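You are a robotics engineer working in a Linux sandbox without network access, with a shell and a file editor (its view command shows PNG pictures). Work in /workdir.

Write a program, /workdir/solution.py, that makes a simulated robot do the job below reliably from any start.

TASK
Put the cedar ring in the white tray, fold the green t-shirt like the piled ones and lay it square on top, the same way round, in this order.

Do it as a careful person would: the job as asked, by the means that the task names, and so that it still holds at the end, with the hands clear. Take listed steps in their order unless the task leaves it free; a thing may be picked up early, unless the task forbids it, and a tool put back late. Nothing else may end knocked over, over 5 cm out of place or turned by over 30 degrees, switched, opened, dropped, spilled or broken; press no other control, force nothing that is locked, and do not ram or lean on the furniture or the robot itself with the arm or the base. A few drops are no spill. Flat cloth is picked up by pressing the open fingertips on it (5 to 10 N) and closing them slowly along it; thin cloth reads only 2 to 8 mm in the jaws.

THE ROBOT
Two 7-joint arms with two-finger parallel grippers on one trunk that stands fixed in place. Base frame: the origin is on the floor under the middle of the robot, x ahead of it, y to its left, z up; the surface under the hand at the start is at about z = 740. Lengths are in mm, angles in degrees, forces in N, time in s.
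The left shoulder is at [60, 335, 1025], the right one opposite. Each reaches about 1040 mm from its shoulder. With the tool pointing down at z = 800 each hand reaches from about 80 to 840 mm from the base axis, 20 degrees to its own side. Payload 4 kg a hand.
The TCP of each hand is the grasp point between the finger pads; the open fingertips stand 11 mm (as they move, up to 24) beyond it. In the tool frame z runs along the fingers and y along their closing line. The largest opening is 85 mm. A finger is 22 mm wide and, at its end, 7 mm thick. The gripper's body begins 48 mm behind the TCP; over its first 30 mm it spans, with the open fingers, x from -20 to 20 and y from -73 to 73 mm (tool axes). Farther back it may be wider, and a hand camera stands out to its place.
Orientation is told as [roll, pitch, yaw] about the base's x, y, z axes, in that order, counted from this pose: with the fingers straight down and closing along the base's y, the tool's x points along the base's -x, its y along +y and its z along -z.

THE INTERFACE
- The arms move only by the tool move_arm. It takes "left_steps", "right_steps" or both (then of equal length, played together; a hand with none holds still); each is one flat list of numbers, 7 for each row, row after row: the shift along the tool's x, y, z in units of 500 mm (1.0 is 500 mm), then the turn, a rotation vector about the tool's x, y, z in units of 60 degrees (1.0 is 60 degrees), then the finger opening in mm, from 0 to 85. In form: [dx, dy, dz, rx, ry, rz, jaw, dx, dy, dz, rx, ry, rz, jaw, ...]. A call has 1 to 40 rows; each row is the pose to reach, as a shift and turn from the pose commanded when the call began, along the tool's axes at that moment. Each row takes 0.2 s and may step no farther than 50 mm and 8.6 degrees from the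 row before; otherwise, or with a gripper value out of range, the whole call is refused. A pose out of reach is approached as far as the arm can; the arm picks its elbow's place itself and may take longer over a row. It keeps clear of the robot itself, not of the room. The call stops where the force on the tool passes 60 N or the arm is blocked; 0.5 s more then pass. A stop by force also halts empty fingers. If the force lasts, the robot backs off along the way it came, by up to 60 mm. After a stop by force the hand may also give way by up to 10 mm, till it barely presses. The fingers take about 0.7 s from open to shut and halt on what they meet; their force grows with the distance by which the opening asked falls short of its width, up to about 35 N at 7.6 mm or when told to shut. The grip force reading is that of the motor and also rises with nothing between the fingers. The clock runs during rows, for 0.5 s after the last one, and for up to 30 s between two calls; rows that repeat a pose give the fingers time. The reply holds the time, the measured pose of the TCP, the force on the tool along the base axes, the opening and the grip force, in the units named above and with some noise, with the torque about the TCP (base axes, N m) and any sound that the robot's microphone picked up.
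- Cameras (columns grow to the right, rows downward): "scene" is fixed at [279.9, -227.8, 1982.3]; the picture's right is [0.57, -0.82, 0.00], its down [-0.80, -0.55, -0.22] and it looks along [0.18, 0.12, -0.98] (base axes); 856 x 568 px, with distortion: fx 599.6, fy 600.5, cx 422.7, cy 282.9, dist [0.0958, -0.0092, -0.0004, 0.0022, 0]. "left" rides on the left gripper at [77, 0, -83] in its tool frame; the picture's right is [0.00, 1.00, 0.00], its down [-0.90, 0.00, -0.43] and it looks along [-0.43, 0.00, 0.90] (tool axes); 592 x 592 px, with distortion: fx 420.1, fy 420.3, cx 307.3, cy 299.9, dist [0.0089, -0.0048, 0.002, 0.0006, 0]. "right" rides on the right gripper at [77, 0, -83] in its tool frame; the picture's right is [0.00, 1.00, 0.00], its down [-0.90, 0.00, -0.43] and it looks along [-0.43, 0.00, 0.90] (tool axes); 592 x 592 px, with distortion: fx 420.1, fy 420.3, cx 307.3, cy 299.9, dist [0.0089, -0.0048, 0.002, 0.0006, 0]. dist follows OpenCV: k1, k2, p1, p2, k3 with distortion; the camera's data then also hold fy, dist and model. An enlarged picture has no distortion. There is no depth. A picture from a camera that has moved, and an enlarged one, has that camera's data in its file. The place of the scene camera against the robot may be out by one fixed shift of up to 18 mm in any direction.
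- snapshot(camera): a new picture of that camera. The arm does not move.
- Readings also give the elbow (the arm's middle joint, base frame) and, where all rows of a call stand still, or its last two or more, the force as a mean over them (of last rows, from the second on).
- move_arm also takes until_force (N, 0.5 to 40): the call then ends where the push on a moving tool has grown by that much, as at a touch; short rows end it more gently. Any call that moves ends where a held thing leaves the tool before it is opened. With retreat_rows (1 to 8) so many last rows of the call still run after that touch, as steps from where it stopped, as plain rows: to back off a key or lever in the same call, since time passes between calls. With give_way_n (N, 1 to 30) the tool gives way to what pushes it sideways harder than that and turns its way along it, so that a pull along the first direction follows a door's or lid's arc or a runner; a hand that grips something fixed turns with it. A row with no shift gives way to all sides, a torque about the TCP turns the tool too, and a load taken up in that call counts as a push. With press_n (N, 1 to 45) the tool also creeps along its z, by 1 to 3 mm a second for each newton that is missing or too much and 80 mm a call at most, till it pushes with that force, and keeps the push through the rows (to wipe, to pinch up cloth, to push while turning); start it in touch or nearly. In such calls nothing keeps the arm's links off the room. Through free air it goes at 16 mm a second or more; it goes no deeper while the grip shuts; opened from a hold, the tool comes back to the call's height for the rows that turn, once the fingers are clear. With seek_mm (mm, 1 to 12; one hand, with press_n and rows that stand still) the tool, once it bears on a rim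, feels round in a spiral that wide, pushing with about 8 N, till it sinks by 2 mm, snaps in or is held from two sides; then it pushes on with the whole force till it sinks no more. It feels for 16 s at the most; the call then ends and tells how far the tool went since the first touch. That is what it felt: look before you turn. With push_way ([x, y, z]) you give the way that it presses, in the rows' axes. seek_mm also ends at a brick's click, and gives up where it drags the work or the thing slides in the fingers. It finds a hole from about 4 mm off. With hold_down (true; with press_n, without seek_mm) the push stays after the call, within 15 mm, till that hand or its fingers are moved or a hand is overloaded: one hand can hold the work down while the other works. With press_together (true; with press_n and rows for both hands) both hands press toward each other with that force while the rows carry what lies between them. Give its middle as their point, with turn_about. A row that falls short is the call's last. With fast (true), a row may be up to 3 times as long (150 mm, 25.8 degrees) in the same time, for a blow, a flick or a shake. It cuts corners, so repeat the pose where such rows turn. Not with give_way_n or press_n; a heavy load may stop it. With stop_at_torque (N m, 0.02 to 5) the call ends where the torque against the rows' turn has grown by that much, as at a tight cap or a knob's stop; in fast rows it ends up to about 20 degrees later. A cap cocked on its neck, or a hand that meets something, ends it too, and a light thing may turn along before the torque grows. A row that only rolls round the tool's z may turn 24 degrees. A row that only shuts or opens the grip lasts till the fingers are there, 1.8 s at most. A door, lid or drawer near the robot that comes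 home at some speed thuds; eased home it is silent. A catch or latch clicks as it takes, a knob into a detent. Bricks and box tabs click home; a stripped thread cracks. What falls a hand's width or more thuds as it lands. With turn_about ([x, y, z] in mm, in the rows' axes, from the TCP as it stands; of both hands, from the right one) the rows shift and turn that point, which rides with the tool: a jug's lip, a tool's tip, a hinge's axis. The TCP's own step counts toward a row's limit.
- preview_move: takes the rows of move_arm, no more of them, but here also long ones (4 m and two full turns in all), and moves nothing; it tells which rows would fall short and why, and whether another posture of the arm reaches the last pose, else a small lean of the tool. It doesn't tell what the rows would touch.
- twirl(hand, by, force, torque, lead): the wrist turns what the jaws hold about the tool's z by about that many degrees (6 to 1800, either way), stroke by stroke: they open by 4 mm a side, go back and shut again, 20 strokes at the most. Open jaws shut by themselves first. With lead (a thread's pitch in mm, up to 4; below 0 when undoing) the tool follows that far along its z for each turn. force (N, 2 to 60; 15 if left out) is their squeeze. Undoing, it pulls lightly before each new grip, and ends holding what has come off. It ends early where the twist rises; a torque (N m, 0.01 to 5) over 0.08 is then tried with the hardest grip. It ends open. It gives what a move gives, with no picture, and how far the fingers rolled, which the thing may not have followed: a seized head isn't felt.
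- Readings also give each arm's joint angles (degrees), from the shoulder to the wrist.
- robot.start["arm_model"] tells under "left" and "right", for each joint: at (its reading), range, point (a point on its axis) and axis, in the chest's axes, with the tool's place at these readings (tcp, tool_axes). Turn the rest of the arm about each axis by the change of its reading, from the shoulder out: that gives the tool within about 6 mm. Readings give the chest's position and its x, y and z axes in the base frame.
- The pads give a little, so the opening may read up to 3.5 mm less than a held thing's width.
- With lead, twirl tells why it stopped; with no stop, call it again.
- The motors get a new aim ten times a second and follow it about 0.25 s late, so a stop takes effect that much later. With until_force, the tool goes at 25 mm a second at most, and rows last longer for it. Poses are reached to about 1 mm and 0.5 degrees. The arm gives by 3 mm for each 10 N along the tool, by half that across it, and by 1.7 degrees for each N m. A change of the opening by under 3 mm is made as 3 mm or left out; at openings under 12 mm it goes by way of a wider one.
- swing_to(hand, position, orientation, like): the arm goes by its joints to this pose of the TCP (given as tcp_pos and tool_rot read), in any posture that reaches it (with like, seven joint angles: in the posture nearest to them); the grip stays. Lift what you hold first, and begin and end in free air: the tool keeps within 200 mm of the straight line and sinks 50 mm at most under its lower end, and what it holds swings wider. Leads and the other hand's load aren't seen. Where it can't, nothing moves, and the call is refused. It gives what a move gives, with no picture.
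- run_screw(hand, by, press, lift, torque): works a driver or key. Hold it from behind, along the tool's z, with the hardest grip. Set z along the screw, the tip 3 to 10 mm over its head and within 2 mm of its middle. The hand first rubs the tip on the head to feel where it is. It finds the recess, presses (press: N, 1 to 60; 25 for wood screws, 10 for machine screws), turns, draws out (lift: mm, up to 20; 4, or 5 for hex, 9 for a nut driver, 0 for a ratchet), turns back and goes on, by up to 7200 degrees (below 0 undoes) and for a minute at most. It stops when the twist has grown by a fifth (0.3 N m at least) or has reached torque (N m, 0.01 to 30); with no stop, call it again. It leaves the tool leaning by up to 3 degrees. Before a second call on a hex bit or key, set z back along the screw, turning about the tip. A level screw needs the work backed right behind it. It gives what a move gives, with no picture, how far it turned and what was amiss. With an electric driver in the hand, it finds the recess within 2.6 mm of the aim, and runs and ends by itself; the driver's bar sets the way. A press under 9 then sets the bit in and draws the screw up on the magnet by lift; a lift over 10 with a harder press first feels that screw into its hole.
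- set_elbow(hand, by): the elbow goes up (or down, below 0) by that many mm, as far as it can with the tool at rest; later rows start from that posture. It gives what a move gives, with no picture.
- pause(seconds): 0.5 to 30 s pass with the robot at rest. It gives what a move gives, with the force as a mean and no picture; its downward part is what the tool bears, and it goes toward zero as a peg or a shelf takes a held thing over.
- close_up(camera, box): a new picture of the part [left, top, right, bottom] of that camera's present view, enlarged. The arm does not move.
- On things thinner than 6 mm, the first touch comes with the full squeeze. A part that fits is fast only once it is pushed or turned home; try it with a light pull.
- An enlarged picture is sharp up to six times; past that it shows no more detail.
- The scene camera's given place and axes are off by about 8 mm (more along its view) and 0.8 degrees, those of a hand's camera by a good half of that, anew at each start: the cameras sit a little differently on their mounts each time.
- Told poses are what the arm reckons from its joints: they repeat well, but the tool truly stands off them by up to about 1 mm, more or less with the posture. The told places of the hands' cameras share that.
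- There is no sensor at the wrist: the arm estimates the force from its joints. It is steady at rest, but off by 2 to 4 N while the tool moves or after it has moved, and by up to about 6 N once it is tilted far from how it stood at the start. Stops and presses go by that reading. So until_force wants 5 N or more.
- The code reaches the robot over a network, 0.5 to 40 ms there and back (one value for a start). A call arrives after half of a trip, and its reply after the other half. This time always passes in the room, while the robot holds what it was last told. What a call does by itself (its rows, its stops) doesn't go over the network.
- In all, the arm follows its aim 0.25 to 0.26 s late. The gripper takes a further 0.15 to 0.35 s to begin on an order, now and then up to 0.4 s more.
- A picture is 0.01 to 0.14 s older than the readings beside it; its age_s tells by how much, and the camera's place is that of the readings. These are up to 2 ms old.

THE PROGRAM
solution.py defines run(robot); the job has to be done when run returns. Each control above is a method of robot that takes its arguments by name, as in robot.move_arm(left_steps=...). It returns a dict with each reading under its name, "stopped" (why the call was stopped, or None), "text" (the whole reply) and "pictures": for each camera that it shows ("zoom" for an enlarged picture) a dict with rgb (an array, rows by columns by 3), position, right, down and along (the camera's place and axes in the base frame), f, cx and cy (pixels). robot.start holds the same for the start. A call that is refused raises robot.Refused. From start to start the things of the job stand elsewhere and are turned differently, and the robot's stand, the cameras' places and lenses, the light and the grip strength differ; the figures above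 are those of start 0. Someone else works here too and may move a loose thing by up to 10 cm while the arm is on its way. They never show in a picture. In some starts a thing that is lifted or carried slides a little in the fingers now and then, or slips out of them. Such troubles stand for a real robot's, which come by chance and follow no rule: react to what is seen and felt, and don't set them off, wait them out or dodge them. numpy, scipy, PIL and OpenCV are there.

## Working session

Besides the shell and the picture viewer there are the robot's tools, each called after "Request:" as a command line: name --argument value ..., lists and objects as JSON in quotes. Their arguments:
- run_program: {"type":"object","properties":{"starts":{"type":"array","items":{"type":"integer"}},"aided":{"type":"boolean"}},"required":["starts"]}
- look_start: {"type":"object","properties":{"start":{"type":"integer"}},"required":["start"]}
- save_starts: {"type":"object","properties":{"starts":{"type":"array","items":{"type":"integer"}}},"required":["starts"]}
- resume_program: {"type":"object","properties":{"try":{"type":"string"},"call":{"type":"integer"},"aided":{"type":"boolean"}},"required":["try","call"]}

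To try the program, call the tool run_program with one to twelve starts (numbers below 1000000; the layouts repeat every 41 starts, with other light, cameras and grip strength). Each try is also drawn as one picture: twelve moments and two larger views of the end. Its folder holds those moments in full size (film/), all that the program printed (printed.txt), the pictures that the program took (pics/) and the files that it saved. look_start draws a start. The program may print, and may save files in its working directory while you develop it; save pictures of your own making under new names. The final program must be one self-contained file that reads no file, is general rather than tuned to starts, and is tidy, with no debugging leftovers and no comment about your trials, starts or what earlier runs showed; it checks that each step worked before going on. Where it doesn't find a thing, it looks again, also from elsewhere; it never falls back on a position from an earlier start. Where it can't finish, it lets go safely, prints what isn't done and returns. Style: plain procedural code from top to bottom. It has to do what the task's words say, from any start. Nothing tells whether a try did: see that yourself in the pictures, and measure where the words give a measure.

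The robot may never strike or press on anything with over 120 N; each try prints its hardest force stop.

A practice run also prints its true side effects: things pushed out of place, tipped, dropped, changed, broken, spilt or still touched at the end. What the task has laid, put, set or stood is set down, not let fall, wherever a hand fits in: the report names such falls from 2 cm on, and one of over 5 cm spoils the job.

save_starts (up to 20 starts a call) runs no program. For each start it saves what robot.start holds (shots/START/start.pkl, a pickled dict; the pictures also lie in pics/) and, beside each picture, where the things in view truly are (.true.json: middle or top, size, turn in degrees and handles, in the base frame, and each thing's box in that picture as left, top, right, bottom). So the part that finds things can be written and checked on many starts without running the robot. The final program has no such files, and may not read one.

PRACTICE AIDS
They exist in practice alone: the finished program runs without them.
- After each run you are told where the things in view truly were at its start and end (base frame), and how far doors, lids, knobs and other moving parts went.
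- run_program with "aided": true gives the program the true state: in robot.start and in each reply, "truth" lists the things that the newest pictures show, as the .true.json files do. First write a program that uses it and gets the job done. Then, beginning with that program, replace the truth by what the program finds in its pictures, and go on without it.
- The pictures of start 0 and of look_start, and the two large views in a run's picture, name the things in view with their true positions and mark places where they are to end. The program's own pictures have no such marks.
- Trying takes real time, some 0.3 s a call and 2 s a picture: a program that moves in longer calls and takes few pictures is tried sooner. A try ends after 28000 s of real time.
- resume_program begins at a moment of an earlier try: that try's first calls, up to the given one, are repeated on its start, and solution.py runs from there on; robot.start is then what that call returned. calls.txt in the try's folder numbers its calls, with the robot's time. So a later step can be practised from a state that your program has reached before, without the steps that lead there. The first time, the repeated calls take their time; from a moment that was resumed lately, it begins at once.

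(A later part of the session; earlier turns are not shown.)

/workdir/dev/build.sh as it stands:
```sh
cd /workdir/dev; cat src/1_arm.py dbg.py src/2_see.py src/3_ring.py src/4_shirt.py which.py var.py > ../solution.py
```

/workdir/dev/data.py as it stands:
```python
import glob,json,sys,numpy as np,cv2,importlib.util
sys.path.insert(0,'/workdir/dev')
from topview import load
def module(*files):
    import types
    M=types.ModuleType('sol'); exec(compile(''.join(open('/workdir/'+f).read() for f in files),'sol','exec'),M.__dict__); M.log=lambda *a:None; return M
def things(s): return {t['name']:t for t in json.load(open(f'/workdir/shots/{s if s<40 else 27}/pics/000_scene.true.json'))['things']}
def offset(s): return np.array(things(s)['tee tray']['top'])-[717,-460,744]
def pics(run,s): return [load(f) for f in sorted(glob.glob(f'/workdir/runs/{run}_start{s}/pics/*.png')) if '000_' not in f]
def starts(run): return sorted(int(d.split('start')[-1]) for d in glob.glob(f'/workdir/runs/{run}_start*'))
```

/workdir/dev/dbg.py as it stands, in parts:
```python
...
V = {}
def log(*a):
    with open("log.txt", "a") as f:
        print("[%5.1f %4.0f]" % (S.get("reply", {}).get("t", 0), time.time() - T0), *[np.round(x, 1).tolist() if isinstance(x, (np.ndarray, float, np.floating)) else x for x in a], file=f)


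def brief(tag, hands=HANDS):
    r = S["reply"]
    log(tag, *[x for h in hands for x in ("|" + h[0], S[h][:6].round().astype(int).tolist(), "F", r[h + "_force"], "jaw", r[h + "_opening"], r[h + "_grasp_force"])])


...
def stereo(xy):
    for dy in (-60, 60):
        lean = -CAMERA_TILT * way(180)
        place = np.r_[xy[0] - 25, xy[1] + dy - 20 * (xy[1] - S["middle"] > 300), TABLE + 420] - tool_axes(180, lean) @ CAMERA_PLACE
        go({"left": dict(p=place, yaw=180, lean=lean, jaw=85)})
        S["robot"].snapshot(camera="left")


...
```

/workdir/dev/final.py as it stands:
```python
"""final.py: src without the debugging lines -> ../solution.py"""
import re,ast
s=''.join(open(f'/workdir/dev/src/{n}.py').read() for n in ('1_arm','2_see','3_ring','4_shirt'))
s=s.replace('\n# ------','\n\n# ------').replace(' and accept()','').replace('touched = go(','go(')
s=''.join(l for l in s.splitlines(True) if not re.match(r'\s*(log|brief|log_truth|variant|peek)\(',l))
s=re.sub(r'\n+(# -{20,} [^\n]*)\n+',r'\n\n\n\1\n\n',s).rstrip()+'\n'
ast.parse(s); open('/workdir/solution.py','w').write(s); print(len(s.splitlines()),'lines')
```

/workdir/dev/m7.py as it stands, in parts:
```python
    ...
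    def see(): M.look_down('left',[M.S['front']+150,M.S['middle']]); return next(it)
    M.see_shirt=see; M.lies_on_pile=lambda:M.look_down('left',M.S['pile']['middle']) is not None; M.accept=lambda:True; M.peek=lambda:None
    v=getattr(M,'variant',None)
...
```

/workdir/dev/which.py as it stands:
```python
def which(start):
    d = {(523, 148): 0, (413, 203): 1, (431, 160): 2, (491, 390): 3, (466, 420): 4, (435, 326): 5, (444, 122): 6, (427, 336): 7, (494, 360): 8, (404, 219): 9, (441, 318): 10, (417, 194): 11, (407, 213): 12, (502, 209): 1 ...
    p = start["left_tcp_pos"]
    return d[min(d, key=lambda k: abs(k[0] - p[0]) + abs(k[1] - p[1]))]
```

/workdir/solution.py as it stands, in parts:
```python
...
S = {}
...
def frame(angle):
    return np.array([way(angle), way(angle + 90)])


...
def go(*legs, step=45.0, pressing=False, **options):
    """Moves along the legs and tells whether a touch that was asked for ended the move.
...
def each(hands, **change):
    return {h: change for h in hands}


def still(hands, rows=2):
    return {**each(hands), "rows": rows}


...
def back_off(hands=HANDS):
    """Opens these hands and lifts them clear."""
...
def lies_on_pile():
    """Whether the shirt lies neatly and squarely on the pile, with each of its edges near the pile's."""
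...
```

View /workdir/dev/t.png

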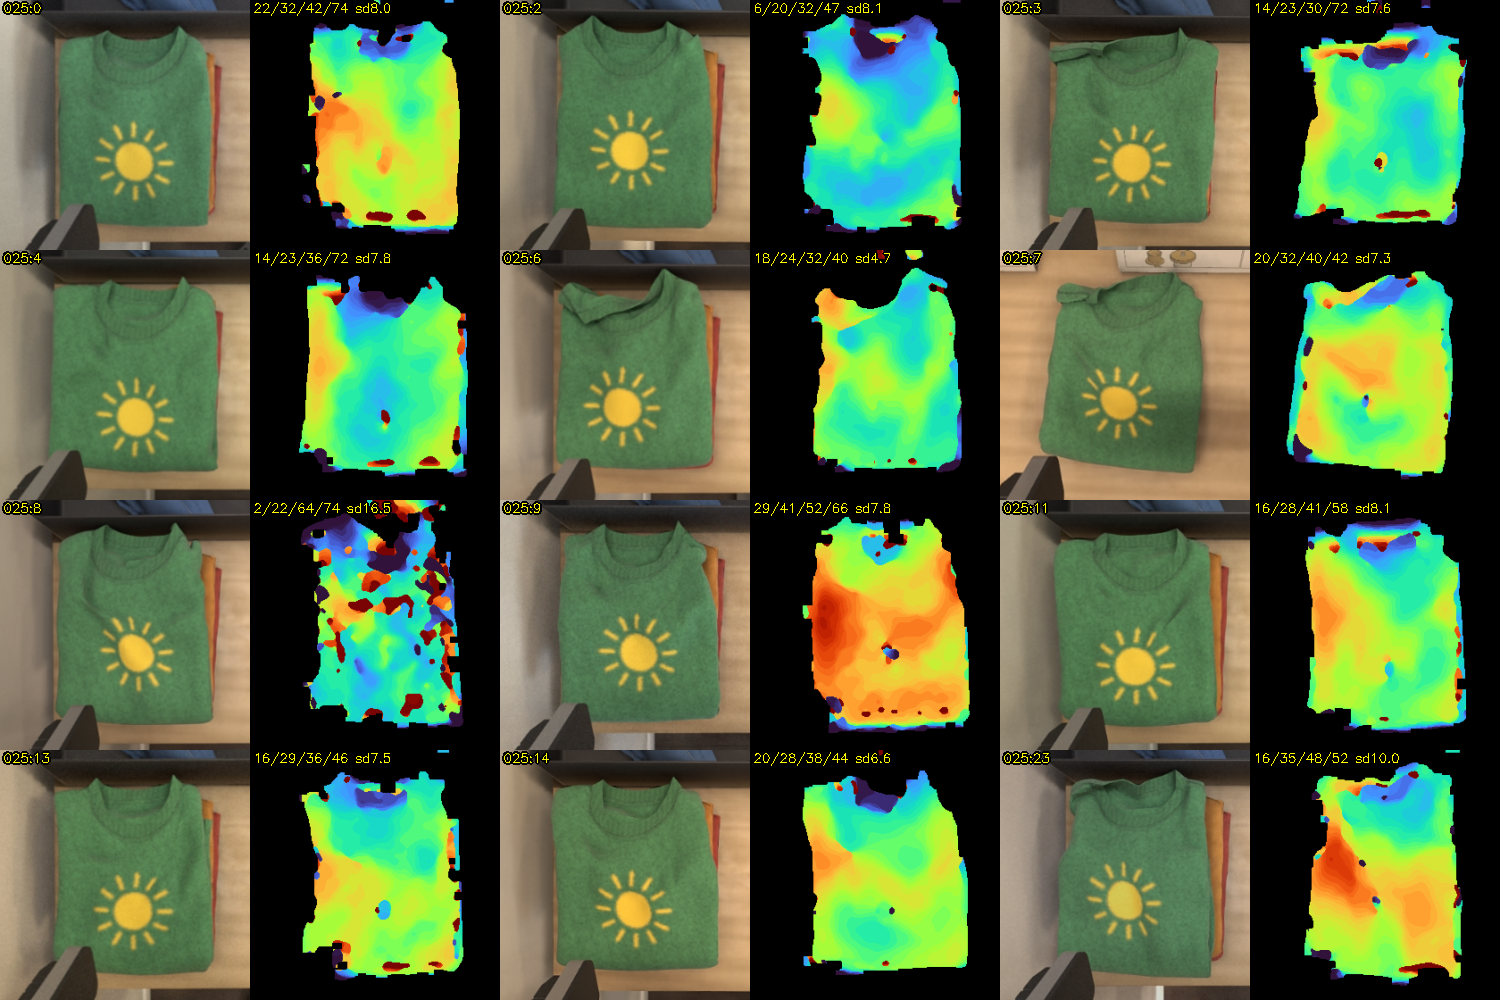

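```bash
cd /workdir && cat > dev/var.py <<'E'


def on_pile(along, across, up):
    pile = S["pile"]
    p = np.r_[pile["middle"] + [along, across] @ frame(pile["angle"]), S["pile top"] + up]
    return {"left": dict(p=p, yaw=180, lean=[0, 0])}


def pat():
    go({"left": dict(jaw=40)}, on_pile(-70, 60, 120))
    for along, across in ((-70, 60), (-20, 62), (30, 60), (30, -60), (-20, -62), (-70, -60), (-70, 0)):
        go({**on_pile(along, across, 55), "step": 45}, {**on_pile(along, across, 20), "step": 15}, {**on_pile(along, across, 4), "step": 5}, still(["left"]), pressing=True)
        brief("pat", ["left"])
        go(on_pile(along, across, 55), step=20)
    go(each(["left"], by=[0, 0, 100]))


def sweep(up):
    go({"left": dict(jaw=0)}, on_pile(0, 0, 120))
    for along, side in ((25, 1), (25, -1), (-15, 1), (-15, -1)):
        go({**on_pile(along, side * 15, 60), "step": 45}, on_pile(along, side * 15, up), on_pile(along, side * 95, up - 2), on_pile(along, side * 95, 60), step=12)
    go(each(["left"], by=[0, 0, 100]))


def accept():
    stereo(S["pile"]["middle"])
    for name, job in V["jobs"]:
        try:
            job()
        except Trouble as trouble:
            log("trouble", trouble)
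            back_off(["left"])
        log("after", name)
        log("ok", lies_on_pile())
        stereo(S["pile"]["middle"])
    return True


def variant(robot):
    global MOST_STEPS
    MOST_STEPS = 10
    k = which(robot.start)
    P, A, B = ("pat", pat), ("sweep24", lambda: sweep(24)), ("sweep18", lambda: sweep(18))
    V["jobs"] = [P, B] if k in (13, 23, 6, 7, 14, 9) else [A, P]
E
sh dev/build.sh && cd dev && sed 's/M.accept=lambda:True; //' m7.py > m8.py && timeout 500 python m8.py 13 3 8 | tail; rm -f log.txt
```

```text
13 [0. 0. 0.]
  time 328 128
3 [-100.  100.    0.]
  time 326 128
8 [ 50. 150.   0.]
  time 325 127
```

Request:
run_program --starts '[13,23,6,7,14,9,2,3,11,4,8,0]' --aided true

```text
start 13: the program ran to its end; ended at 336 s after 144 calls; force stops 0; side effects: none; picture: runs/034_start13/film.png
truly, at the start (base frame, mm): cedar ring middle [485.0, 455.0, 790.0], turned -81.0 degrees; tee tray top [717.0, -460.0, 744.0], turned -90.0 degrees; green t-shirt middle [568.0, 4.0, 772.0], its own corners (two of the hem, then the upper outer ends) [[489.0, 0.0, 741.0], [561.0, 9.0, 741.0], [617.0, -94.0, 741.0], [513.0, 81.0, 741.0]], the middle of its top edge [652.0, -18.0, 745.0], 20% lying open; folded orange t-shirt middle [486.0, 460.0, 771.0], turned -89.0 degrees; folded red t-shirt middle [485.0, 452.0, 750.0], turned -91.0 degrees; blue shorts middle [721.0, 430.0, 775.0], its own corners (two of the hem, then the upper outer ends) [[672.0, 446.0, 745.0], [714.0, 330.0, 745.0], [755.0, 379.0, 745.0], [752.0, 423.0, 745.0]], the middle of its top edge [815.0, 459.0, 749.0], 26% lying open; tub middle [717.0, 430.0, 777.0], turned -90.0 degrees
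truly, at the end (base frame, mm): cedar ring middle [700.0, -469.0, 752.0], turned -79.0 degrees; tee tray top [717.0, -460.0, 744.0], turned -90.0 degrees; green t-shirt middle [470.0, 462.0, 793.0], its own corners (two of the hem, then the upper outer ends) [[557.0, 488.0, 791.0], [564.0, 435.0, 794.0], [467.0, 459.0, 803.0], [513.0, 455.0, 788.0]], the middle of its top edge [580.0, 450.0, 786.0], 27% lying open; folded orange t-shirt middle [486.0, 460.0, 771.0], turned -89.0 degrees; folded red t-shirt middle [485.0, 452.0, 750.0], turned -91.0 degrees; cedar block middle [445.0, -485.0, 779.0], turned -73.0 degrees; brush middle [520.0, -485.0, 784.0], turned -88.0 degrees; folded grey shorts middle [486.0, -482.0, 763.0], turned -89.0 degrees; folded black shorts middle [473.0, -492.0, 747.0], turned -91.0 degrees; blue shorts middle [721.0, 430.0, 775.0], its own corners (two of the hem, then the upper outer ends) [[672.0, 446.0, 745.0], [714.0, 330.0, 745.0], [755.0, 379.0, 745.0], [752.0, 423.0, 745.0]], the middle of its top edge [815.0, 459.0, 749.0], 26% lying open; tub middle [717.0, 430.0, 777.0], turned -90.0 degrees

start 23: the program ran to its end; ended at 367 s after 136 calls; force stops 0; side effects: none; picture: runs/034_start23/film.png
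truly, at the start (base frame, mm): cedar ring middle [535.0, 555.0, 790.0], turned -81.0 degrees; tee tray top [767.0, -360.0, 744.0], turned -90.0 degrees; green t-shirt middle [618.0, 104.0, 772.0], its own corners (two of the hem, then the upper outer ends) [[539.0, 99.0, 741.0], [611.0, 108.0, 741.0], [667.0, 6.0, 741.0], [563.0, 181.0, 741.0]], the middle of its top edge [702.0, 82.0, 745.0], 20% lying open; folded orange t-shirt middle [536.0, 560.0, 771.0], turned -89.0 degrees; cedar block middle [495.0, -385.0, 779.0], turned -73.0 degrees; folded red t-shirt middle [535.0, 552.0, 750.0], turned -91.0 degrees; folded grey shorts middle [536.0, -382.0, 763.0], turned -89.0 degrees; brush middle [570.0, -385.0, 784.0], turned -88.0 degrees; folded black shorts middle [523.0, -392.0, 747.0], turned -91.0 degrees
truly, at the end (base frame, mm): cedar ring middle [741.0, -362.0, 752.0], turned -81.0 degrees; tee tray top [767.0, -360.0, 744.0], turned -90.0 degrees; green t-shirt middle [707.0, 93.0, 746.0], its own corners (two of the hem, then the upper outer ends) [[609.0, 120.0, 750.0], [815.0, 325.0, 744.0], [536.0, 225.0, 750.0], [798.0, -152.0, 755.0]], the middle of its top edge [586.0, -23.0, 742.0], 64% lying open; box leaflet middle [979.0, 345.0, 873.0], turned -90.0 degrees; candelabra leaflet middle [979.0, -175.0, 873.0], turned -90.0 degrees; blue shorts middle [771.0, 529.0, 775.0], its own corners (two of the hem, then the upper outer ends) [[722.0, 546.0, 745.0], [764.0, 430.0, 745.0], [805.0, 478.0, 745.0], [802.0, 523.0, 745.0]], the middle of its top edge [865.0, 559.0, 749.0], 26% lying open; tub middle [767.0, 530.0, 777.0], turned -90.0 degrees; white tray middle [767.0, -360.0, 765.0], turned -90.0 degrees; brush middle [570.0, -385.0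, 784.0], turned -88.0 degrees; folded grey shorts middle [536.0, -382.0, 763.0], turned -89.0 degrees; folded orange t-shirt middle [536.0, 560.0, 771.0], turned -89.0 degrees; folded red t-shirt middle [535.0, 552.0, 750.0], turned -91.0 degrees; folded black shorts middle [523.0, -392.0, 747.0], turned -91.0 degrees; cedar block middle [495.0, -385.0, 779.0], turned -73.0 degrees
Not done: folding the shirt and laying it on the pile (the shirt does not come out neat)

start 6: the program ran to its end; ended at 344 s after 148 calls; force stops 0; side effects: none; picture: runs/034_start6/film.png
truly, at the start (base frame, mm): cedar ring middle [435.0, 405.0, 790.0], turned -81.0 degrees; tee tray top [667.0, -510.0, 744.0], turned -90.0 degrees; green t-shirt middle [518.0, -46.0, 772.0], its own corners (two of the hem, then the upper outer ends) [[439.0, -51.0, 741.0], [511.0, -42.0, 741.0], [567.0, -144.0, 741.0], [463.0, 31.0, 741.0]], the middle of its top edge [602.0, -68.0, 745.0], 20% lying open; folded orange t-shirt middle [436.0, 410.0, 771.0], turned -89.0 degrees; folded red t-shirt middle [435.0, 402.0, 750.0], turned -91.0 degrees; cedar block middle [395.0, -535.0, 779.0], turned -73.0 degrees; blue shorts middle [671.0, 379.0, 775.0], its own corners (two of the hem, then the upper outer ends) [[622.0, 396.0, 745.0], [664.0, 280.0, 745.0], [705.0, 328.0, 745.0], [702.0, 373.0, 745.0]], the middle of its top edge [765.0, 409.0, 749.0], 26% lying open; brush middle [470.0, -535.0, 784.0], turned -88.0 degrees
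truly, at the end (base frame, mm): cedar ring middle [644.0, -519.0, 752.0], turned -77.0 degrees; tee tray top [667.0, -510.0, 744.0], turned -90.0 degrees; green t-shirt middle [421.0, 452.0, 789.0], its own corners (two of the hem, then the upper outer ends) [[498.0, 456.0, 788.0], [498.0, 387.0, 788.0], [427.0, 489.0, 794.0], [430.0, 502.0, 785.0]], the middle of its top edge [538.0, 499.0, 765.0], 29% lying open; folded orange t-shirt middle [436.0, 410.0, 771.0], turned -89.0 degrees; folded red t-shirt middle [435.0, 402.0, 750.0], turned -91.0 degrees; cedar block middle [395.0, -535.0, 779.0], turned -73.0 degrees; brush middle [470.0, -535.0, 784.0], turned -88.0 degrees; folded grey shorts middle [436.0, -532.0, 763.0], turned -89.0 degrees; folded black shorts middle [423.0, -542.0, 747.0], turned -91.0 degrees; blue shorts middle [671.0, 379.0, 775.0], its own corners (two of the hem, then the upper outer ends) [[622.0, 396.0, 745.0], [664.0, 280.0, 745.0], [705.0, 328.0, 745.0], [702.0, 373.0, 745.0]], the middle of its top edge [765.0, 409.0, 749.0], 26% lying open; tub middle [667.0, 380.0, 777.0], turned -90.0 degrees; white tray middle [667.0, -510.0, 765.0], turned -90.0 degrees

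start 7: the program ran to its end; ended at 341 s after 147 calls; force stops 0; side effects: none; picture: runs/034_start7/film.png
truly, at the start (base frame, mm): cedar ring middle [435.0, 605.0, 790.0], turned -81.0 degrees; tee tray top [667.0, -310.0, 744.0], turned -90.0 degrees; green t-shirt middle [512.0, 136.0, 772.0], its own corners (two of the hem, then the upper outer ends) [[591.0, 140.0, 741.0], [519.0, 131.0, 741.0], [463.0, 234.0, 741.0], [567.0, 59.0, 741.0]], the middle of its top edge [428.0, 158.0, 745.0], 20% lying open
truly, at the end (base frame, mm): cedar ring middle [647.0, -310.0, 752.0], turned -79.0 degrees; tee tray top [667.0, -310.0, 744.0], turned -90.0 degrees; green t-shirt middle [426.0, 624.0, 794.0], its own corners (two of the hem, then the upper outer ends) [[523.0, 668.0, 789.0], [506.0, 615.0, 795.0], [438.0, 648.0, 793.0], [446.0, 578.0, 791.0]], the middle of its top edge [539.0, 628.0, 783.0], 26% lying open; folded orange t-shirt middle [436.0, 610.0, 771.0], turned -89.0 degrees; cedar block middle [395.0, -335.0, 779.0], turned -73.0 degrees; brush middle [470.0, -335.0, 784.0], turned -88.0 degrees; folded red t-shirt middle [435.0, 602.0, 750.0], turned -91.0 degrees; folded grey shorts middle [436.0, -332.0, 763.0], turned -89.0 degrees; folded black shorts middle [423.0, -342.0, 747.0], turned -91.0 degrees; blue shorts middle [671.0, 579.0, 775.0], its own corners (two of the hem, then the upper outer ends) [[622.0, 596.0, 745.0], [664.0, 480.0, 745.0], [705.0, 528.0, 745.0], [702.0, 573.0, 745.0]], the middle of its top edge [765.0, 609.0, 749.0], 26% lying open; tub middle [667.0, 580.0, 777.0], turned -90.0 degrees; white tray middle [667.0, -310.0, 765.0], turned -90.0 degrees

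start 14: the program ran to its end; ended at 343 s after 145 calls; force stops 0; side effects: none; picture: runs/034_start14/film.png
truly, at the start (base frame, mm): cedar ring middle [535.0, 455.0, 790.0], turned -81.0 degrees; tee tray top [767.0, -460.0, 744.0], turned -90.0 degrees; green t-shirt middle [612.0, -14.0, 772.0], its own corners (two of the hem, then the upper outer ends) [[691.0, -10.0, 741.0], [619.0, -19.0, 741.0], [563.0, 84.0, 741.0], [667.0, -91.0, 741.0]], the middle of its top edge [528.0, 8.0, 745.0], 20% lying open; folded orange t-shirt middle [536.0, 460.0, 771.0], turned -89.0 degrees; cedar block middle [495.0, -485.0, 779.0], turned -73.0 degrees; folded red t-shirt middle [535.0, 452.0, 750.0], turned -91.0 degrees; folded grey shorts middle [536.0, -482.0, 763.0], turned -89.0 degrees
truly, at the end (base frame, mm): cedar ring middle [751.0, -449.0, 752.0], turned -76.0 degrees; tee tray top [767.0, -460.0, 744.0], turned -90.0 degrees; green t-shirt middle [523.0, 477.0, 795.0], its own corners (two of the hem, then the upper outer ends) [[602.0, 502.0, 791.0], [588.0, 457.0, 790.0], [509.0, 524.0, 800.0], [535.0, 501.0, 790.0]], the middle of its top edge [629.0, 482.0, 783.0], 25% lying open; folded orange t-shirt middle [536.0, 460.0, 771.0], turned -89.0 degrees; folded red t-shirt middle [535.0, 452.0, 750.0], turned -91.0 degrees; cedar block middle [495.0, -485.0, 779.0], turned -73.0 degrees; folded grey shorts middle [536.0, -482.0, 763.0], turned -89.0 degrees; brush middle [570.0, -485.0, 784.0], turned -88.0 degrees; folded black shorts middle [523.0, -492.0, 747.0], turned -91.0 degrees; blue shorts middle [771.0, 429.0, 775.0], its own corners (two of the hem, then the upper outer ends) [[722.0, 446.0, 745.0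], [764.0, 330.0, 745.0], [805.0, 378.0, 745.0], [802.0, 423.0, 745.0]], the middle of its top edge [865.0, 459.0, 749.0], 26% lying open; tub middle [767.0, 430.0, 777.0], turned -90.0 degrees

start 9: the program ran to its end; ended at 342 s after 145 calls; force stops 0; side effects: none; picture: runs/034_start9/film.png
truly, at the start (base frame, mm): cedar ring middle [535.0, 505.0, 790.0], turned -81.0 degrees; tee tray top [767.0, -410.0, 744.0], turned -90.0 degrees; green t-shirt middle [612.0, 36.0, 772.0], its own corners (two of the hem, then the upper outer ends) [[691.0, 40.0, 741.0], [619.0, 31.0, 741.0], [563.0, 134.0, 741.0], [667.0, -41.0, 741.0]], the middle of its top edge [528.0, 58.0, 745.0], 20% lying open; brush middle [570.0, -435.0, 784.0], turned -88.0 degrees; cedar block middle [495.0, -435.0, 779.0], turned -73.0 degrees; folded grey shorts middle [536.0, -432.0, 763.0], turned -89.0 degrees; folded black shorts middle [523.0, -442.0, 747.0], turned -91.0 degrees
truly, at the end (base frame, mm): cedar ring middle [751.0, -411.0, 752.0], turned -75.0 degrees; tee tray top [767.0, -410.0, 744.0], turned -90.0 degrees; green t-shirt middle [519.0, 522.0, 794.0], its own corners (two of the hem, then the upper outer ends) [[595.0, 547.0, 786.0], [568.0, 484.0, 785.0], [528.0, 552.0, 793.0], [568.0, 475.0, 796.0]], the middle of its top edge [641.0, 529.0, 783.0], 27% lying open; folded orange t-shirt middle [536.0, 510.0, 771.0], turned -89.0 degrees; folded red t-shirt middle [535.0, 502.0, 750.0], turned -91.0 degrees; cedar block middle [495.0, -435.0, 779.0], turned -73.0 degrees; brush middle [570.0, -435.0, 784.0], turned -88.0 degrees; folded grey shorts middle [536.0, -432.0, 763.0], turned -89.0 degrees; folded black shorts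 middle [523.0, -442.0, 747.0], turned -91.0 degrees; blue shorts middle [771.0, 479.0, 775.0], its own corners (two of the hem, then the upper outer ends) [[722.0, 496.0, 745.0], [764.0, 380.0, 745.0], [805.0, 428.0, 745.0], [802.0, 473.0, 745.0]], the middle of its top edge [865.0, 509.0, 749.0], 26% lying open; tub middle [767.0, 480.0, 777.0], turned -90.0 degrees

start 2: the program ran to its end; ended at 353 s after 152 calls; force stops 0; side effects: none; picture: runs/034_start2/film.png
truly, at the start (base frame, mm): cedar ring middle [435.0, 455.0, 790.0], turned -81.0 degrees; tee tray top [667.0, -460.0, 744.0], turned -90.0 degrees; green t-shirt middle [518.0, 4.0, 772.0], its own corners (two of the hem, then the upper outer ends) [[439.0, -1.0, 741.0], [511.0, 8.0, 741.0], [567.0, -94.0, 741.0], [463.0, 81.0, 741.0]], the middle of its top edge [602.0, -18.0, 745.0], 20% lying open; folded orange t-shirt middle [436.0, 460.0, 771.0], turned -89.0 degrees; folded red t-shirt middle [435.0, 452.0, 750.0], turned -91.0 degrees
truly, at the end (base frame, mm): cedar ring middle [649.0, -459.0, 752.0], turned -73.0 degrees; tee tray top [667.0, -460.0, 744.0], turned -90.0 degrees; green t-shirt middle [421.0, 471.0, 794.0], its own corners (two of the hem, then the upper outer ends) [[489.0, 477.0, 789.0], [508.0, 446.0, 791.0], [440.0, 492.0, 804.0], [433.0, 507.0, 791.0]], the middle of its top edge [543.0, 471.0, 783.0], 27% lying open; folded orange t-shirt middle [436.0, 460.0, 771.0], turned -89.0 degrees; folded red t-shirt middle [435.0, 452.0, 750.0], turned -91.0 degrees; cedar block middle [395.0, -485.0, 779.0], turned -73.0 degrees; brush middle [470.0, -485.0, 784.0], turned -88.0 degrees; folded grey shorts middle [436.0, -482.0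, 763.0], turned -89.0 degrees; folded black shorts middle [423.0, -492.0, 747.0], turned -91.0 degrees; blue shorts middle [671.0, 429.0, 775.0], its own corners (two of the hem, then the upper outer ends) [[622.0, 446.0, 745.0], [664.0, 330.0, 745.0], [705.0, 378.0, 745.0], [702.0, 423.0, 745.0]], the middle of its top edge [765.0, 459.0, 749.0], 26% lying open; tub middle [667.0, 430.0, 777.0], turned -90.0 degrees; white tray middle [667.0, -460.0, 765.0], turned -90.0 degrees

start 3: the program ran to its end; ended at 348 s after 147 calls; force stops 0; side effects: none; picture: runs/034_start3/film.png
truly, at the start (base frame, mm): cedar ring middle [385.0, 555.0, 790.0], turned -81.0 degrees; tee tray top [617.0, -360.0, 744.0], turned -90.0 degrees; green t-shirt middle [468.0, 104.0, 772.0], its own corners (two of the hem, then the upper outer ends) [[389.0, 100.0, 741.0], [461.0, 109.0, 741.0], [517.0, 6.0, 741.0], [413.0, 181.0, 741.0]], the middle of its top edge [552.0, 82.0, 745.0], 20% lying open; blue shorts middle [621.0, 530.0, 775.0], its own corners (two of the hem, then the upper outer ends) [[572.0, 546.0, 745.0], [614.0, 430.0, 745.0], [655.0, 478.0, 745.0], [652.0, 523.0, 745.0]], the middle of its top edge [715.0, 559.0, 749.0], 26% lying open; folded orange t-shirt middle [386.0, 560.0, 771.0], turned -89.0 degrees; tub middle [617.0, 530.0, 777.0], turned -90.0 degrees; folded red t-shirt middle [385.0, 552.0, 750.0], turned -91.0 degrees; box leaflet middle [829.0, 345.0, 873.0], turned -90.0 degrees
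truly, at the end (base frame, mm): cedar ring middle [594.0, -356.0, 752.0], turned -75.0 degrees; tee tray top [617.0, -360.0, 744.0], turned -90.0 degrees; green t-shirt middle [376.0, 570.0, 795.0], its own corners (two of the hem, then the upper outer ends) [[437.0, 579.0, 793.0], [438.0, 545.0, 789.0], [413.0, 620.0, 799.0], [387.0, 608.0, 792.0]], the middle of its top edge [502.0, 575.0, 783.0], 28% lying open; folded orange t-shirt middle [386.0, 560.0, 771.0], turned -89.0 degrees; brush middle [420.0, -385.0, 784.0], turned -88.0 degrees; cedar block middle [345.0, -385.0, 779.0], turned -73.0 degrees; folded red t-shirt middle [385.0, 552.0, 750.0], turned -91.0 degrees; folded grey shorts middle [386.0, -382.0, 763.0], turned -89.0 degrees; folded black shorts middle [373.0, -392.0, 747.0], turned -91.0 degrees; white tray middle [617.0, -360.0, 765.0], turned -90.0 degrees; blue shorts middle [621.0, 530.0, 775.0], its own corners (two of the hem, then the upper outer ends) [[572.0, 546.0, 745.0], [614.0, 430.0, 745.0], [655.0, 478.0, 745.0], [652.0, 523.0, 745.0]], the middle of its top edge [715.0, 559.0, 749.0], 26% lying open; tub middle [617.0, 530.0, 777.0], turned -90.0 degrees

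start 11: the program ran to its end; ended at 346 s after 148 calls; force stops 0; side effects: none; picture: runs/034_start11/film.png
truly, at the start (base frame, mm): cedar ring middle [435.0, 505.0, 790.0], turned -81.0 degrees; tee tray top [667.0, -410.0, 744.0], turned -90.0 degrees; green t-shirt middle [518.0, 54.0, 772.0], its own corners (two of the hem, then the upper outer ends) [[439.0, 49.0, 741.0], [511.0, 58.0, 741.0], [567.0, -44.0, 741.0], [463.0, 131.0, 741.0]], the middle of its top edge [602.0, 32.0, 745.0], 20% lying open; brush middle [470.0, -435.0, 784.0], turned -88.0 degrees; cedar block middle [395.0, -435.0, 779.0], turned -73.0 degrees; folded grey shorts middle [436.0, -432.0, 763.0], turned -89.0 degrees; folded black shorts middle [423.0, -442.0, 747.0], turned -91.0 degrees
truly, at the end (base frame, mm): cedar ring middle [644.0, -409.0, 752.0], turned -76.0 degrees; tee tray top [667.0, -410.0, 744.0], turned -90.0 degrees; green t-shirt middle [421.0, 518.0, 794.0], its own corners (two of the hem, then the upper outer ends) [[501.0, 525.0, 789.0], [497.0, 492.0, 791.0], [442.0, 538.0, 796.0], [466.0, 542.0, 791.0]], the middle of its top edge [545.0, 524.0, 783.0], 27% lying open; folded orange t-shirt middle [436.0, 510.0, 771.0], turned -89.0 degrees; cedar block middle [395.0, -435.0, 779.0], turned -73.0 degrees; brush middle [470.0, -435.0, 784.0], turned -88.0 degrees; folded red t-shirt middle [435.0, 502.0, 750.0], turned -91.0 degrees; folded grey shorts middle [436.0, -432.0, 763.0], turned -89.0 degrees; folded black shorts middle [423.0, -442.0, 747.0], turned -91.0 degrees; blue shorts middle [671.0, 479.0, 775.0], its own corners (two of the hem, then the upper outer ends) [[622.0, 496.0, 745.0], [664.0, 380.0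, 745.0], [705.0, 428.0, 745.0], [702.0, 473.0, 745.0]], the middle of its top edge [765.0, 509.0, 749.0], 26% lying open; tub middle [667.0, 480.0, 777.0], turned -90.0 degrees; white tray middle [667.0, -410.0, 765.0], turned -90.0 degrees

start 4: the program ran to its end; ended at 373 s after 139 calls; force stops 0; side effects: none; picture: runs/034_start4/film.png
truly, at the start (base frame, mm): cedar ring middle [385.0, 605.0, 790.0], turned -81.0 degrees; tee tray top [617.0, -310.0, 744.0], turned -90.0 degrees; green t-shirt middle [468.0, 154.0, 772.0], its own corners (two of the hem, then the upper outer ends) [[389.0, 150.0, 741.0], [461.0, 159.0, 741.0], [517.0, 56.0, 741.0], [413.0, 231.0, 741.0]], the middle of its top edge [552.0, 132.0, 745.0], 20% lying open; folded orange t-shirt middle [386.0, 610.0, 771.0], turned -89.0 degrees; blue shorts middle [621.0, 580.0, 775.0], its own corners (two of the hem, then the upper outer ends) [[572.0, 596.0, 745.0], [614.0, 480.0, 745.0], [655.0, 528.0, 745.0], [652.0, 573.0, 745.0]], the middle of its top edge [715.0, 609.0, 749.0], 26% lying open; folded red t-shirt middle [385.0, 602.0, 750.0], turned -91.0 degrees; tub middle [617.0, 580.0, 777.0], turned -90.0 degrees; box leaflet middle [829.0, 395.0, 873.0], turned -90.0 degrees; brush middle [420.0, -335.0, 784.0], turned -88.0 degrees; cedar block middle [345.0, -335.0, 779.0], turned -73.0 degrees
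truly, at the end (base frame, mm): cedar ring middle [598.0, -303.0, 752.0], turned -77.0 degrees; tee tray top [617.0, -310.0, 744.0], turned -90.0 degrees; green t-shirt middle [468.0, 74.0, 746.0], its own corners (two of the hem, then the upper outer ends) [[684.0, -78.0, 749.0], [656.0, 207.0, 759.0], [434.0, 250.0, 747.0], [335.0, -118.0, 743.0]], the middle of its top edge [285.0, 108.0, 742.0], 83% lying open; candelabra leaflet middle [829.0, -125.0, 873.0], turned -90.0 degrees; box leaflet middle [829.0, 395.0, 873.0], turned -90.0 degrees; white tray middle [617.0, -310.0, 765.0], turned -90.0 degrees; brush middle [420.0, -335.0, 784.0], turned -88.0 degrees; blue shorts middle [621.0, 580.0, 775.0], its own corners (two of the hem, then the upper outer ends) [[572.0, 596.0, 745.0], [614.0, 480.0, 745.0], [655.0, 528.0, 745.0], [652.0, 573.0, 745.0]], the middle of its top edge [715.0, 609.0, 749.0], 26% lying open; tub middle [617.0, 580.0, 777.0], turned -90.0 degrees; folded grey shorts middle [386.0, -332.0, 763.0], turned -89.0 degrees; folded black shorts middle [373.0, -342.0, 747.0], turned -91.0 degrees; cedar block middle [345.0, -335.0, 779.0], turned -73.0 degrees
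Not done: folding the shirt and laying it on the pile (the shirt does not come out neat)

start 8: the program ran to its end; ended at 374 s after 154 calls; force stops 0; side effects: none; picture: runs/034_start8/film.png
truly, at the start (base frame, mm): cedar ring middle [535.0, 605.0, 790.0], turned -81.0 degrees; tee tray top [767.0, -310.0, 744.0], turned -90.0 degrees; green t-shirt middle [612.0, 136.0, 772.0], its own corners (two of the hem, then the upper outer ends) [[691.0, 140.0, 741.0], [619.0, 131.0, 741.0], [563.0, 234.0, 741.0], [667.0, 59.0, 741.0]], the middle of its top edge [528.0, 158.0, 745.0], 20% lying open; folded orange t-shirt middle [536.0, 610.0, 771.0], turned -89.0 degrees; folded red t-shirt middle [535.0, 602.0, 750.0], turned -91.0 degrees; cedar block middle [495.0, -335.0, 779.0], turned -73.0 degrees; brush middle [570.0, -335.0, 784.0], turned -88.0 degrees; folded grey shorts middle [536.0, -332.0, 763.0], turned -89.0 degrees; folded black shorts middle [523.0, -342.0, 747.0], turned -91.0 degrees
truly, at the end (base frame, mm): cedar ring middle [746.0, -323.0, 752.0], turned -78.0 degrees; tee tray top [767.0, -310.0, 744.0], turned -90.0 degrees; green t-shirt middle [524.0, 609.0, 794.0], its own corners (two of the hem, then the upper outer ends) [[621.0, 636.0, 791.0], [613.0, 583.0, 793.0], [541.0, 642.0, 794.0], [539.0, 557.0, 798.0]], the middle of its top edge [633.0, 612.0, 783.0], 24% lying open; folded orange t-shirt middle [538.0, 605.0, 771.0], turned -91.0 degrees; folded red t-shirt middle [537.0, 596.0, 750.0], turned -93.0 degrees; cedar block middle [495.0, -335.0, 779.0], turned -73.0 degrees; brush middle [570.0, -335.0, 784.0], turned -88.0 degrees; folded grey shorts middle [536.0, -332.0, 763.0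], turned -89.0 degrees; folded black shorts middle [523.0, -342.0, 747.0], turned -91.0 degrees; blue shorts middle [771.0, 579.0, 775.0], its own corners (two of the hem, then the upper outer ends) [[722.0, 596.0, 745.0], [764.0, 480.0, 745.0], [805.0, 528.0, 745.0], [802.0, 573.0, 745.0]], the middle of its top edge [865.0, 609.0, 749.0], 26% lying open; tub middle [767.0, 580.0, 777.0], turned -90.0 degrees

start 0: the program ran to its end; ended at 320 s after 133 calls; force stops 0; side effects: none; picture: runs/034_start0/film.png
truly, at the start (base frame, mm): cedar ring middle [485.0, 405.0, 790.0], turned -81.0 degrees; tee tray top [717.0, -510.0, 744.0], turned -90.0 degrees; green t-shirt middle [562.0, -64.0, 772.0], its own corners (two of the hem, then the upper outer ends) [[641.0, -60.0, 741.0], [569.0, -69.0, 741.0], [513.0, 34.0, 741.0], [617.0, -141.0, 741.0]], the middle of its top edge [478.0, -42.0, 745.0], 20% lying open; folded orange t-shirt middle [486.0, 410.0, 771.0], turned -89.0 degrees; folded red t-shirt middle [485.0, 402.0, 750.0], turned -91.0 degrees; blue shorts middle [721.0, 379.0, 775.0], its own corners (two of the hem, then the upper outer ends) [[672.0, 396.0, 745.0], [714.0, 280.0, 745.0], [755.0, 328.0, 745.0], [752.0, 373.0, 745.0]], the middle of its top edge [815.0, 409.0, 749.0], 26% lying open; tub middle [717.0, 380.0, 777.0], turned -90.0 degrees; cedar block middle [445.0, -535.0, 779.0], turned -73.0 degrees
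truly, at the end (base frame, mm): cedar ring middle [696.0, -508.0, 752.0], turned -75.0 degrees; tee tray top [717.0, -510.0, 744.0], turned -90.0 degrees; green t-shirt middle [467.0, 413.0, 796.0], its own corners (two of the hem, then the upper outer ends) [[545.0, 436.0, 791.0], [554.0, 391.0, 791.0], [482.0, 428.0, 802.0], [467.0, 438.0, 791.0]], the middle of its top edge [581.0, 423.0, 783.0], 26% lying open; folded orange t-shirt middle [486.0, 410.0, 771.0], turned -89.0 degrees; folded red t-shirt middle [485.0, 402.0, 750.0], turned -91.0 degrees; cedar block middle [445.0, -535.0, 779.0], turned -73.0 degrees; brush middle [520.0, -535.0, 784.0], turned -88.0 degrees; folded grey shorts middle [486.0, -532.0, 763.0], turned -89.0 degrees; folded black shorts middle [473.0, -542.0, 747.0], turned -91.0 degrees; blue shorts middle [721.0, 379.0, 775.0], its own corners (two of the hem, then the upper outer ends) [[672.0, 396.0, 745.0], [714.0, 280.0, 745.0], [755.0, 328.0, 745.0], [752.0, 373.0, 745.0]], the middle of its top edge [815.0, 409.0, 749.0], 26% lying open; tub middle [717.0, 380.0, 777.0], turned -90.0 degrees
```

```bash
cd /workdir/dev; for s in 13 6 7 14 9 2 3 11 8 0; do echo -n "$s: "; grep -E " tee |after|ok" ../runs/034_start$s/log.txt | tail -7 | sed 's/.*top \([0-9.]*\).*/\1/; s/^\[[^]]*\] //' | tr '\n' ' '; echo; done; grep "pat |" ../runs/034_start13/log.txt | cut -c1-120; for s in 23 4; do echo == $s; grep -E "seen|strip|trouble|result|packet|shut|over |hung" ../runs/034_start$s/log.txt | cut -c1-230; done
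```

```text
13: 828.0 after pat 813.0 ok True after sweep18 813.0 ok True 
6: 831.0 after pat 818.0 ok True after sweep18 836.0 ok False 
7: 824.0 after pat 817.0 ok True after sweep18 820.0 ok True 
14: 832.0 after pat 826.0 ok True after sweep18 832.0 ok False 
9: 827.0 after pat 818.0 ok True after sweep18 822.0 ok True 
2: 827.0 after sweep24 818.0 ok True after pat 815.0 ok True 
3: 827.0 after sweep24 820.0 ok True after pat 819.0 ok True 
11: 820.0 after sweep24 819.0 ok True after pat 814.0 ok True 
8: 825.0 after sweep24 822.0 ok True after pat 821.0 ok True 
0: 828.0 after sweep24 834.0 ok True after pat 834.0 ok True 
[288.4 1783] pat |l [412, 519, 785, 180, 0, 0] F [-0.7, 1.0, 7.6] jaw 40.1 0.1
[292.2 1826] pat |l [461, 523, 785, 180, 0, 0] F [0.0, 0.9, 11.0] jaw 40.1 1.1
[296.0 1869] pat |l [512, 522, 785, 180, 0, 0] F [-0.9, 1.3, 9.7] jaw 40.1 1.2
[300.0 1913] pat |l [515, 402, 785, 180, 0, 0] F [0.1, 1.5, 9.0] jaw 40.1 1.5
[303.9 1958] pat |l [465, 399, 785, 180, 0, 0] F [1.4, 1.6, 7.5] jaw 40.1 0.4
[307.7 1999] pat |l [415, 399, 785, 180, 0, 0] F [-0.6, 1.8, 10.6] jaw 40.5 2.0
[311.6 2036] pat |l [413, 459, 785, 180, 0, 0] F [-0.9, 1.8, 9.0] jaw 40.1 0.8
== 23
[100.2  142] seen: misfit 18.3 [830.3, 50.0] 167.5 mark None wide [] size [241.3, 170.9] setbacks 0
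[110.3  194] shut [1.] |l [675, 5, 739, 24, 0, 0] F [-0.3, 0.8, 6.1] jaw 2.3 41.7
[127.1  344] seen: misfit 20.0 [788.3, -55.9] 155.8 mark [569.6, 91.0] wide [1, -1] size [184.1, 417.3] setbacks 0
[134.3  393] shut [0.  0.5] |l [567, 263, 740, 191, 0, 0] F [0.4, -0.9, 5.6] jaw 4.2 41.6 |r [603, -131, 740, 200, 0, 0] F [-1.7, 2.4, 4.0] jaw 2.3 41.9
[149.5  512] seen: misfit 16.5 [888.5, 90.7] 179.3 mark [771.7, 99.5] wide [1, -1] size [390.5, 496.6] setbacks 0
[157.6  547] shut [1.  1.4] |l [518, 237, 739, 89, 0, 0] F [1.6, 0.1, 5.8] jaw 2.7 41.4 |r [512, -42, 739, 269, 0, 0] F [-0.2, 0.0, 5.9] jaw 2.7 41.8
[176.1  684] seen: misfit 5.0 [850.9, 29.5] 180.1 mark None wide [1, -1] size [426.9, 482.1] setbacks 0
[184.6  727] shut [-0.2  1.5] |l [535, -200, 742, 180, 27, 0] F [0.3, -0.3, 5.4] jaw 2.3 41.7 |r [831, -125, 741, 180, 33, 0] F [-1.4, 3.1, 7.2] jaw 1.9 41.7
[189.6  792] over |r [831, -11, 755, 180, 21, 9] F [-0.6, 1.9, 0.6] jaw 1.9 41.8 |l [534, 63, 753, 180, 0, 0] F [-0.2, -1.0, 1.2] jaw 2.3 42.1
[196.6  822] seen: misfit 4.3 [853.7, 30.1] 180.7 mark None wide [-1] size [446.2, 331.9] setbacks 0
[205.9  866] shut [-0.1 -0.3] |l [833, 174, 742, 181, 24, 0] F [0.2, -1.8, 4.7] jaw 2.3 41.3 |r [519, 256, 743, 181, 48, 1] F [0.4, 3.1, 7.3] jaw 1.5 42.1
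[210.9  926] over |l [835, 73, 753, 181, 18, -6] F [-0.2, -0.8, 0.5] jaw 2.3 41.7 |r [523, -16, 754, 181, 0, 0] F [-1.5, 0.0, 1.3] jaw 1.5 41.6
[217.0  967] seen: misfit 5.8 [856.5, 31.6] 181.0 mark None wide [] size [447.9, 178.3] setbacks 0
[217.0  967] strip [639.8, 25.8] [447.9, 178.3] 1.9
[228.8 1097] shut [1.2 1.5] |l [462, 92, 739, 272, 0, 0] F [1.8, -1.1, 10.3] jaw 5.7 29.1 |r [451, -49, 738, 92, 0, 0] F [0.8, 1.8, 8.0] jaw 4.6 14.0
[234.1 1181] over |l [815, 105, 759, 272, 13, -4] F [-1.5, -0.9, 2.2] jaw 5.7 29.1 |r [820, -37, 758, 92, 18, 7] F [-0.1, 2.0, 1.2] jaw 4.6 13.4
[245.5 1274] seen: misfit 14.6 [986.3, 34.3] 181.6 mark [735.8, 38.1] wide [] size [227.6, 189.0] setbacks 0
[263.2 1421] shut [1.6] |l [736, 38, 752, 180, 6, 0] F [-0.6, -1.5, 2.4] jaw 4.9 29.0
[276.0 1611] seen: misfit 19.9 [824.8, -51.4] 176.4 mark [589.6, -109.6] wide [-1] size [178.4, 332.0] setbacks 0
[289.3 1753] shut [-1.7  1.2] |l [540, 137, 742, 225, 0, 0] F [1.5, -0.3, 5.5] jaw 4.2 12.5 |r [714, -118, 739, 224, 0, 0] F [-2.5, 3.0, 6.2] jaw 2.3 42.5
[306.8 1897] seen: misfit 19.9 [990.6, 61.7] 179.2 mark [794.9, 10.9] wide [1, -1] size [237.8, 462.0] setbacks 0
[319.6 2000] shut [0.6 0.4] |l [600, 204, 739, 251, 0, 0] F [0.4, -1.5, 4.5] jaw 3.4 9.5 |r [790, -140, 740, 194, 8, 2] F [-0.1, 1.4, 4.9] jaw 2.3 41.7
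[336.5 2133] seen: misfit 20.2 [964.5, 41.9] 178.9 mark None wide [1, -1] size [287.7, 442.2] setbacks 0
[348.9 2197] shut [1.  0.8] |l [791, 261, 739, 189, 6, 1] F [-0.7, -1.8, 4.9] jaw 3.4 14.5 |r [550, -65, 739, 278, 0, 0] F [0.0, 0.4, 4.8] jaw 3.0 13.8
[364.7 2283] trouble the shirt does not come out neat
== 4
[104.7  154] seen: misfit 18.3 [677.6, 96.2] 166.7 mark None wide [] size [236.2, 171.5] setbacks 0
[114.7  204] shut [0.8] |l [524, 55, 739, 22, 0, 0] F [-2.5, 1.1, 5.9] jaw 2.9 30.3
[131.3  351] seen: misfit 20.1 [643.9, 118.0] 188.3 mark None wide [1, -1] size [186.1, 376.5] setbacks 0
[139.1  412] shut [-2.5 -1.2] |l [350, 278, 743, 193, 0, 0] F [-1.4, -0.7, 8.5] jaw 1.9 30.7 |r [454, -90, 741, 216, 0, 0] F [-1.8, 1.3, 4.6] jaw 2.6 30.6
[153.9  526] seen: misfit 15.1 [717.2, 89.9] 188.2 mark [576.5, 146.1] wide [1, -1] size [403.2, 464.2] setbacks 0
[162.6  573] shut [-0.1  0.9] |l [349, 245, 740, 90, 0, 0] F [-0.4, -1.0, 5.3] jaw 4.5 31.0 |r [350, -38, 739, 270, 0, 0] F [0.6, -0.3, 6.6] jaw 3.2 31.1
[180.2  718] seen: misfit 15.1 [710.1, 66.9] 171.3 mark None wide [1, -1] size [390.4, 411.1] setbacks 0
[188.7  770] shut [-1.1  1. ] |l [674, 213, 741, 89, 0, 0] F [-1.0, 0.8, 6.0] jaw 3.8 30.6 |r [667, -74, 739, 269, 0, 0] F [-2.7, 0.8, 4.7] jaw 2.9 31.0
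[205.8 1065] seen: misfit 12.7 [696.4, 72.1] 171.3 mark None wide [1, -1] size [396.3, 414.4] setbacks 0
[214.4 1107] shut [0.3 0.8] |l [664, 220, 740, 92, 0, 0] F [-1.6, 0.5, 7.0] jaw 3.5 31.0 |r [672, -70, 739, 272, 0, 0] F [-3.0, -0.2, 4.6] jaw 2.9 30.6
[233.7 1259] seen: misfit 14.6 [685.7, 12.9] 173.3 mark None wide [1, -1] size [396.5, 394.4] setbacks 0
[242.1 1308] shut [0.7 0.8] |l [664, 220, 739, 91, 0, 0] F [-2.2, -0.9, 7.3] jaw 3.5 30.8 |r [670, -73, 739, 271, 0, 0] F [-1.8, 0.6, 5.5] jaw 3.2 31.3
[259.3 1479] seen: misfit 15.8 [698.6, 30.2] 177.2 mark None wide [1, -1] size [395.1, 385.9] setbacks 0
[271.7 1602] shut [-0.6] |l [290, 104, 741, 89, 0, 0] F [-1.1, -1.4, 7.3] jaw 3.2 12.6
[288.9 1741] seen: misfit 20.7 [643.8, -9.1] 158.3 mark None wide [1, -1] size [175.7, 378.3] setbacks 0
[296.8 1798] shut [-1.8 -1. ] |l [462, 288, 742, 164, 0, 0] F [-2.8, -0.6, 9.1] jaw 3.8 31.3 |r [446, -78, 741, 181, 0, 0] F [-0.6, 1.9, 6.9] jaw 3.5 31.1
[310.8 1918] seen: misfit 19.1 [732.0, -24.5] 159.4 mark [627.4, 69.5] wide [1, -1] size [286.2, 439.5] setbacks 0
[323.4 2034] shut [1.2 0.5] |l [395, 216, 739, 80, 0, 0] F [-1.1, -0.2, 6.8] jaw 2.9 30.8 |r [640, -78, 740, 173, 0, 0] F [-1.0, 2.6, 6.0] jaw 3.5 10.1
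[341.6 2168] seen: misfit 19.7 [759.6, 63.6] 172.4 mark None wide [1, -1] size [299.8, 435.0] setbacks 0
[356.8 2235] shut [0.8 0.8] |l [653, 316, 739, 190, 0, 0] F [-1.7, 0.2, 5.9] jaw 3.5 5.7 |r [389, 272, 739, 190, 0, 0] F [-1.3, 0.3, 5.7] jaw 5.1 5.3
[371.1 2294] trouble the shirt does not come out neat
```

```bash
cd /workdir/dev && python hm.py 034 240 13,7,14,9,2,3,11 6 | tr '\n' ';'
```

```text
034 13 20/30/44/56 sd7.8;034 13 18/24/30/68 sd5.7;034 13 17/24/30/53 sd5.6;034 7 14/24/30/36 sd5.2;034 7 18/23/29/34 sd3.5;034 7 16/23/35/40 sd6.2;034 14 23/28/44/50 sd6.7;034 14 14/20/28/66 sd5.8;034 14 16/24/40/46 sd6.9;034 9 29/42/53/58 sd8.0;034 9 26/35/44/72 sd6.9;034 9 20/36/46/68 sd8.3;034 2 16/24/35/54 sd6.7;034 2 16/24/30/59 sd6.1;034 2 11/18/28/58 sd6.9;034 3 2/20/35/59 sd8.8;034 3 4/18/26/54 sd7.7;034 3 12/23/32/58 sd7.0;034 11 11/28/36/64 sd8.2;034 11 14/29/38/54 sd7.3;034 11 16/28/35/35 sd6.1;
```

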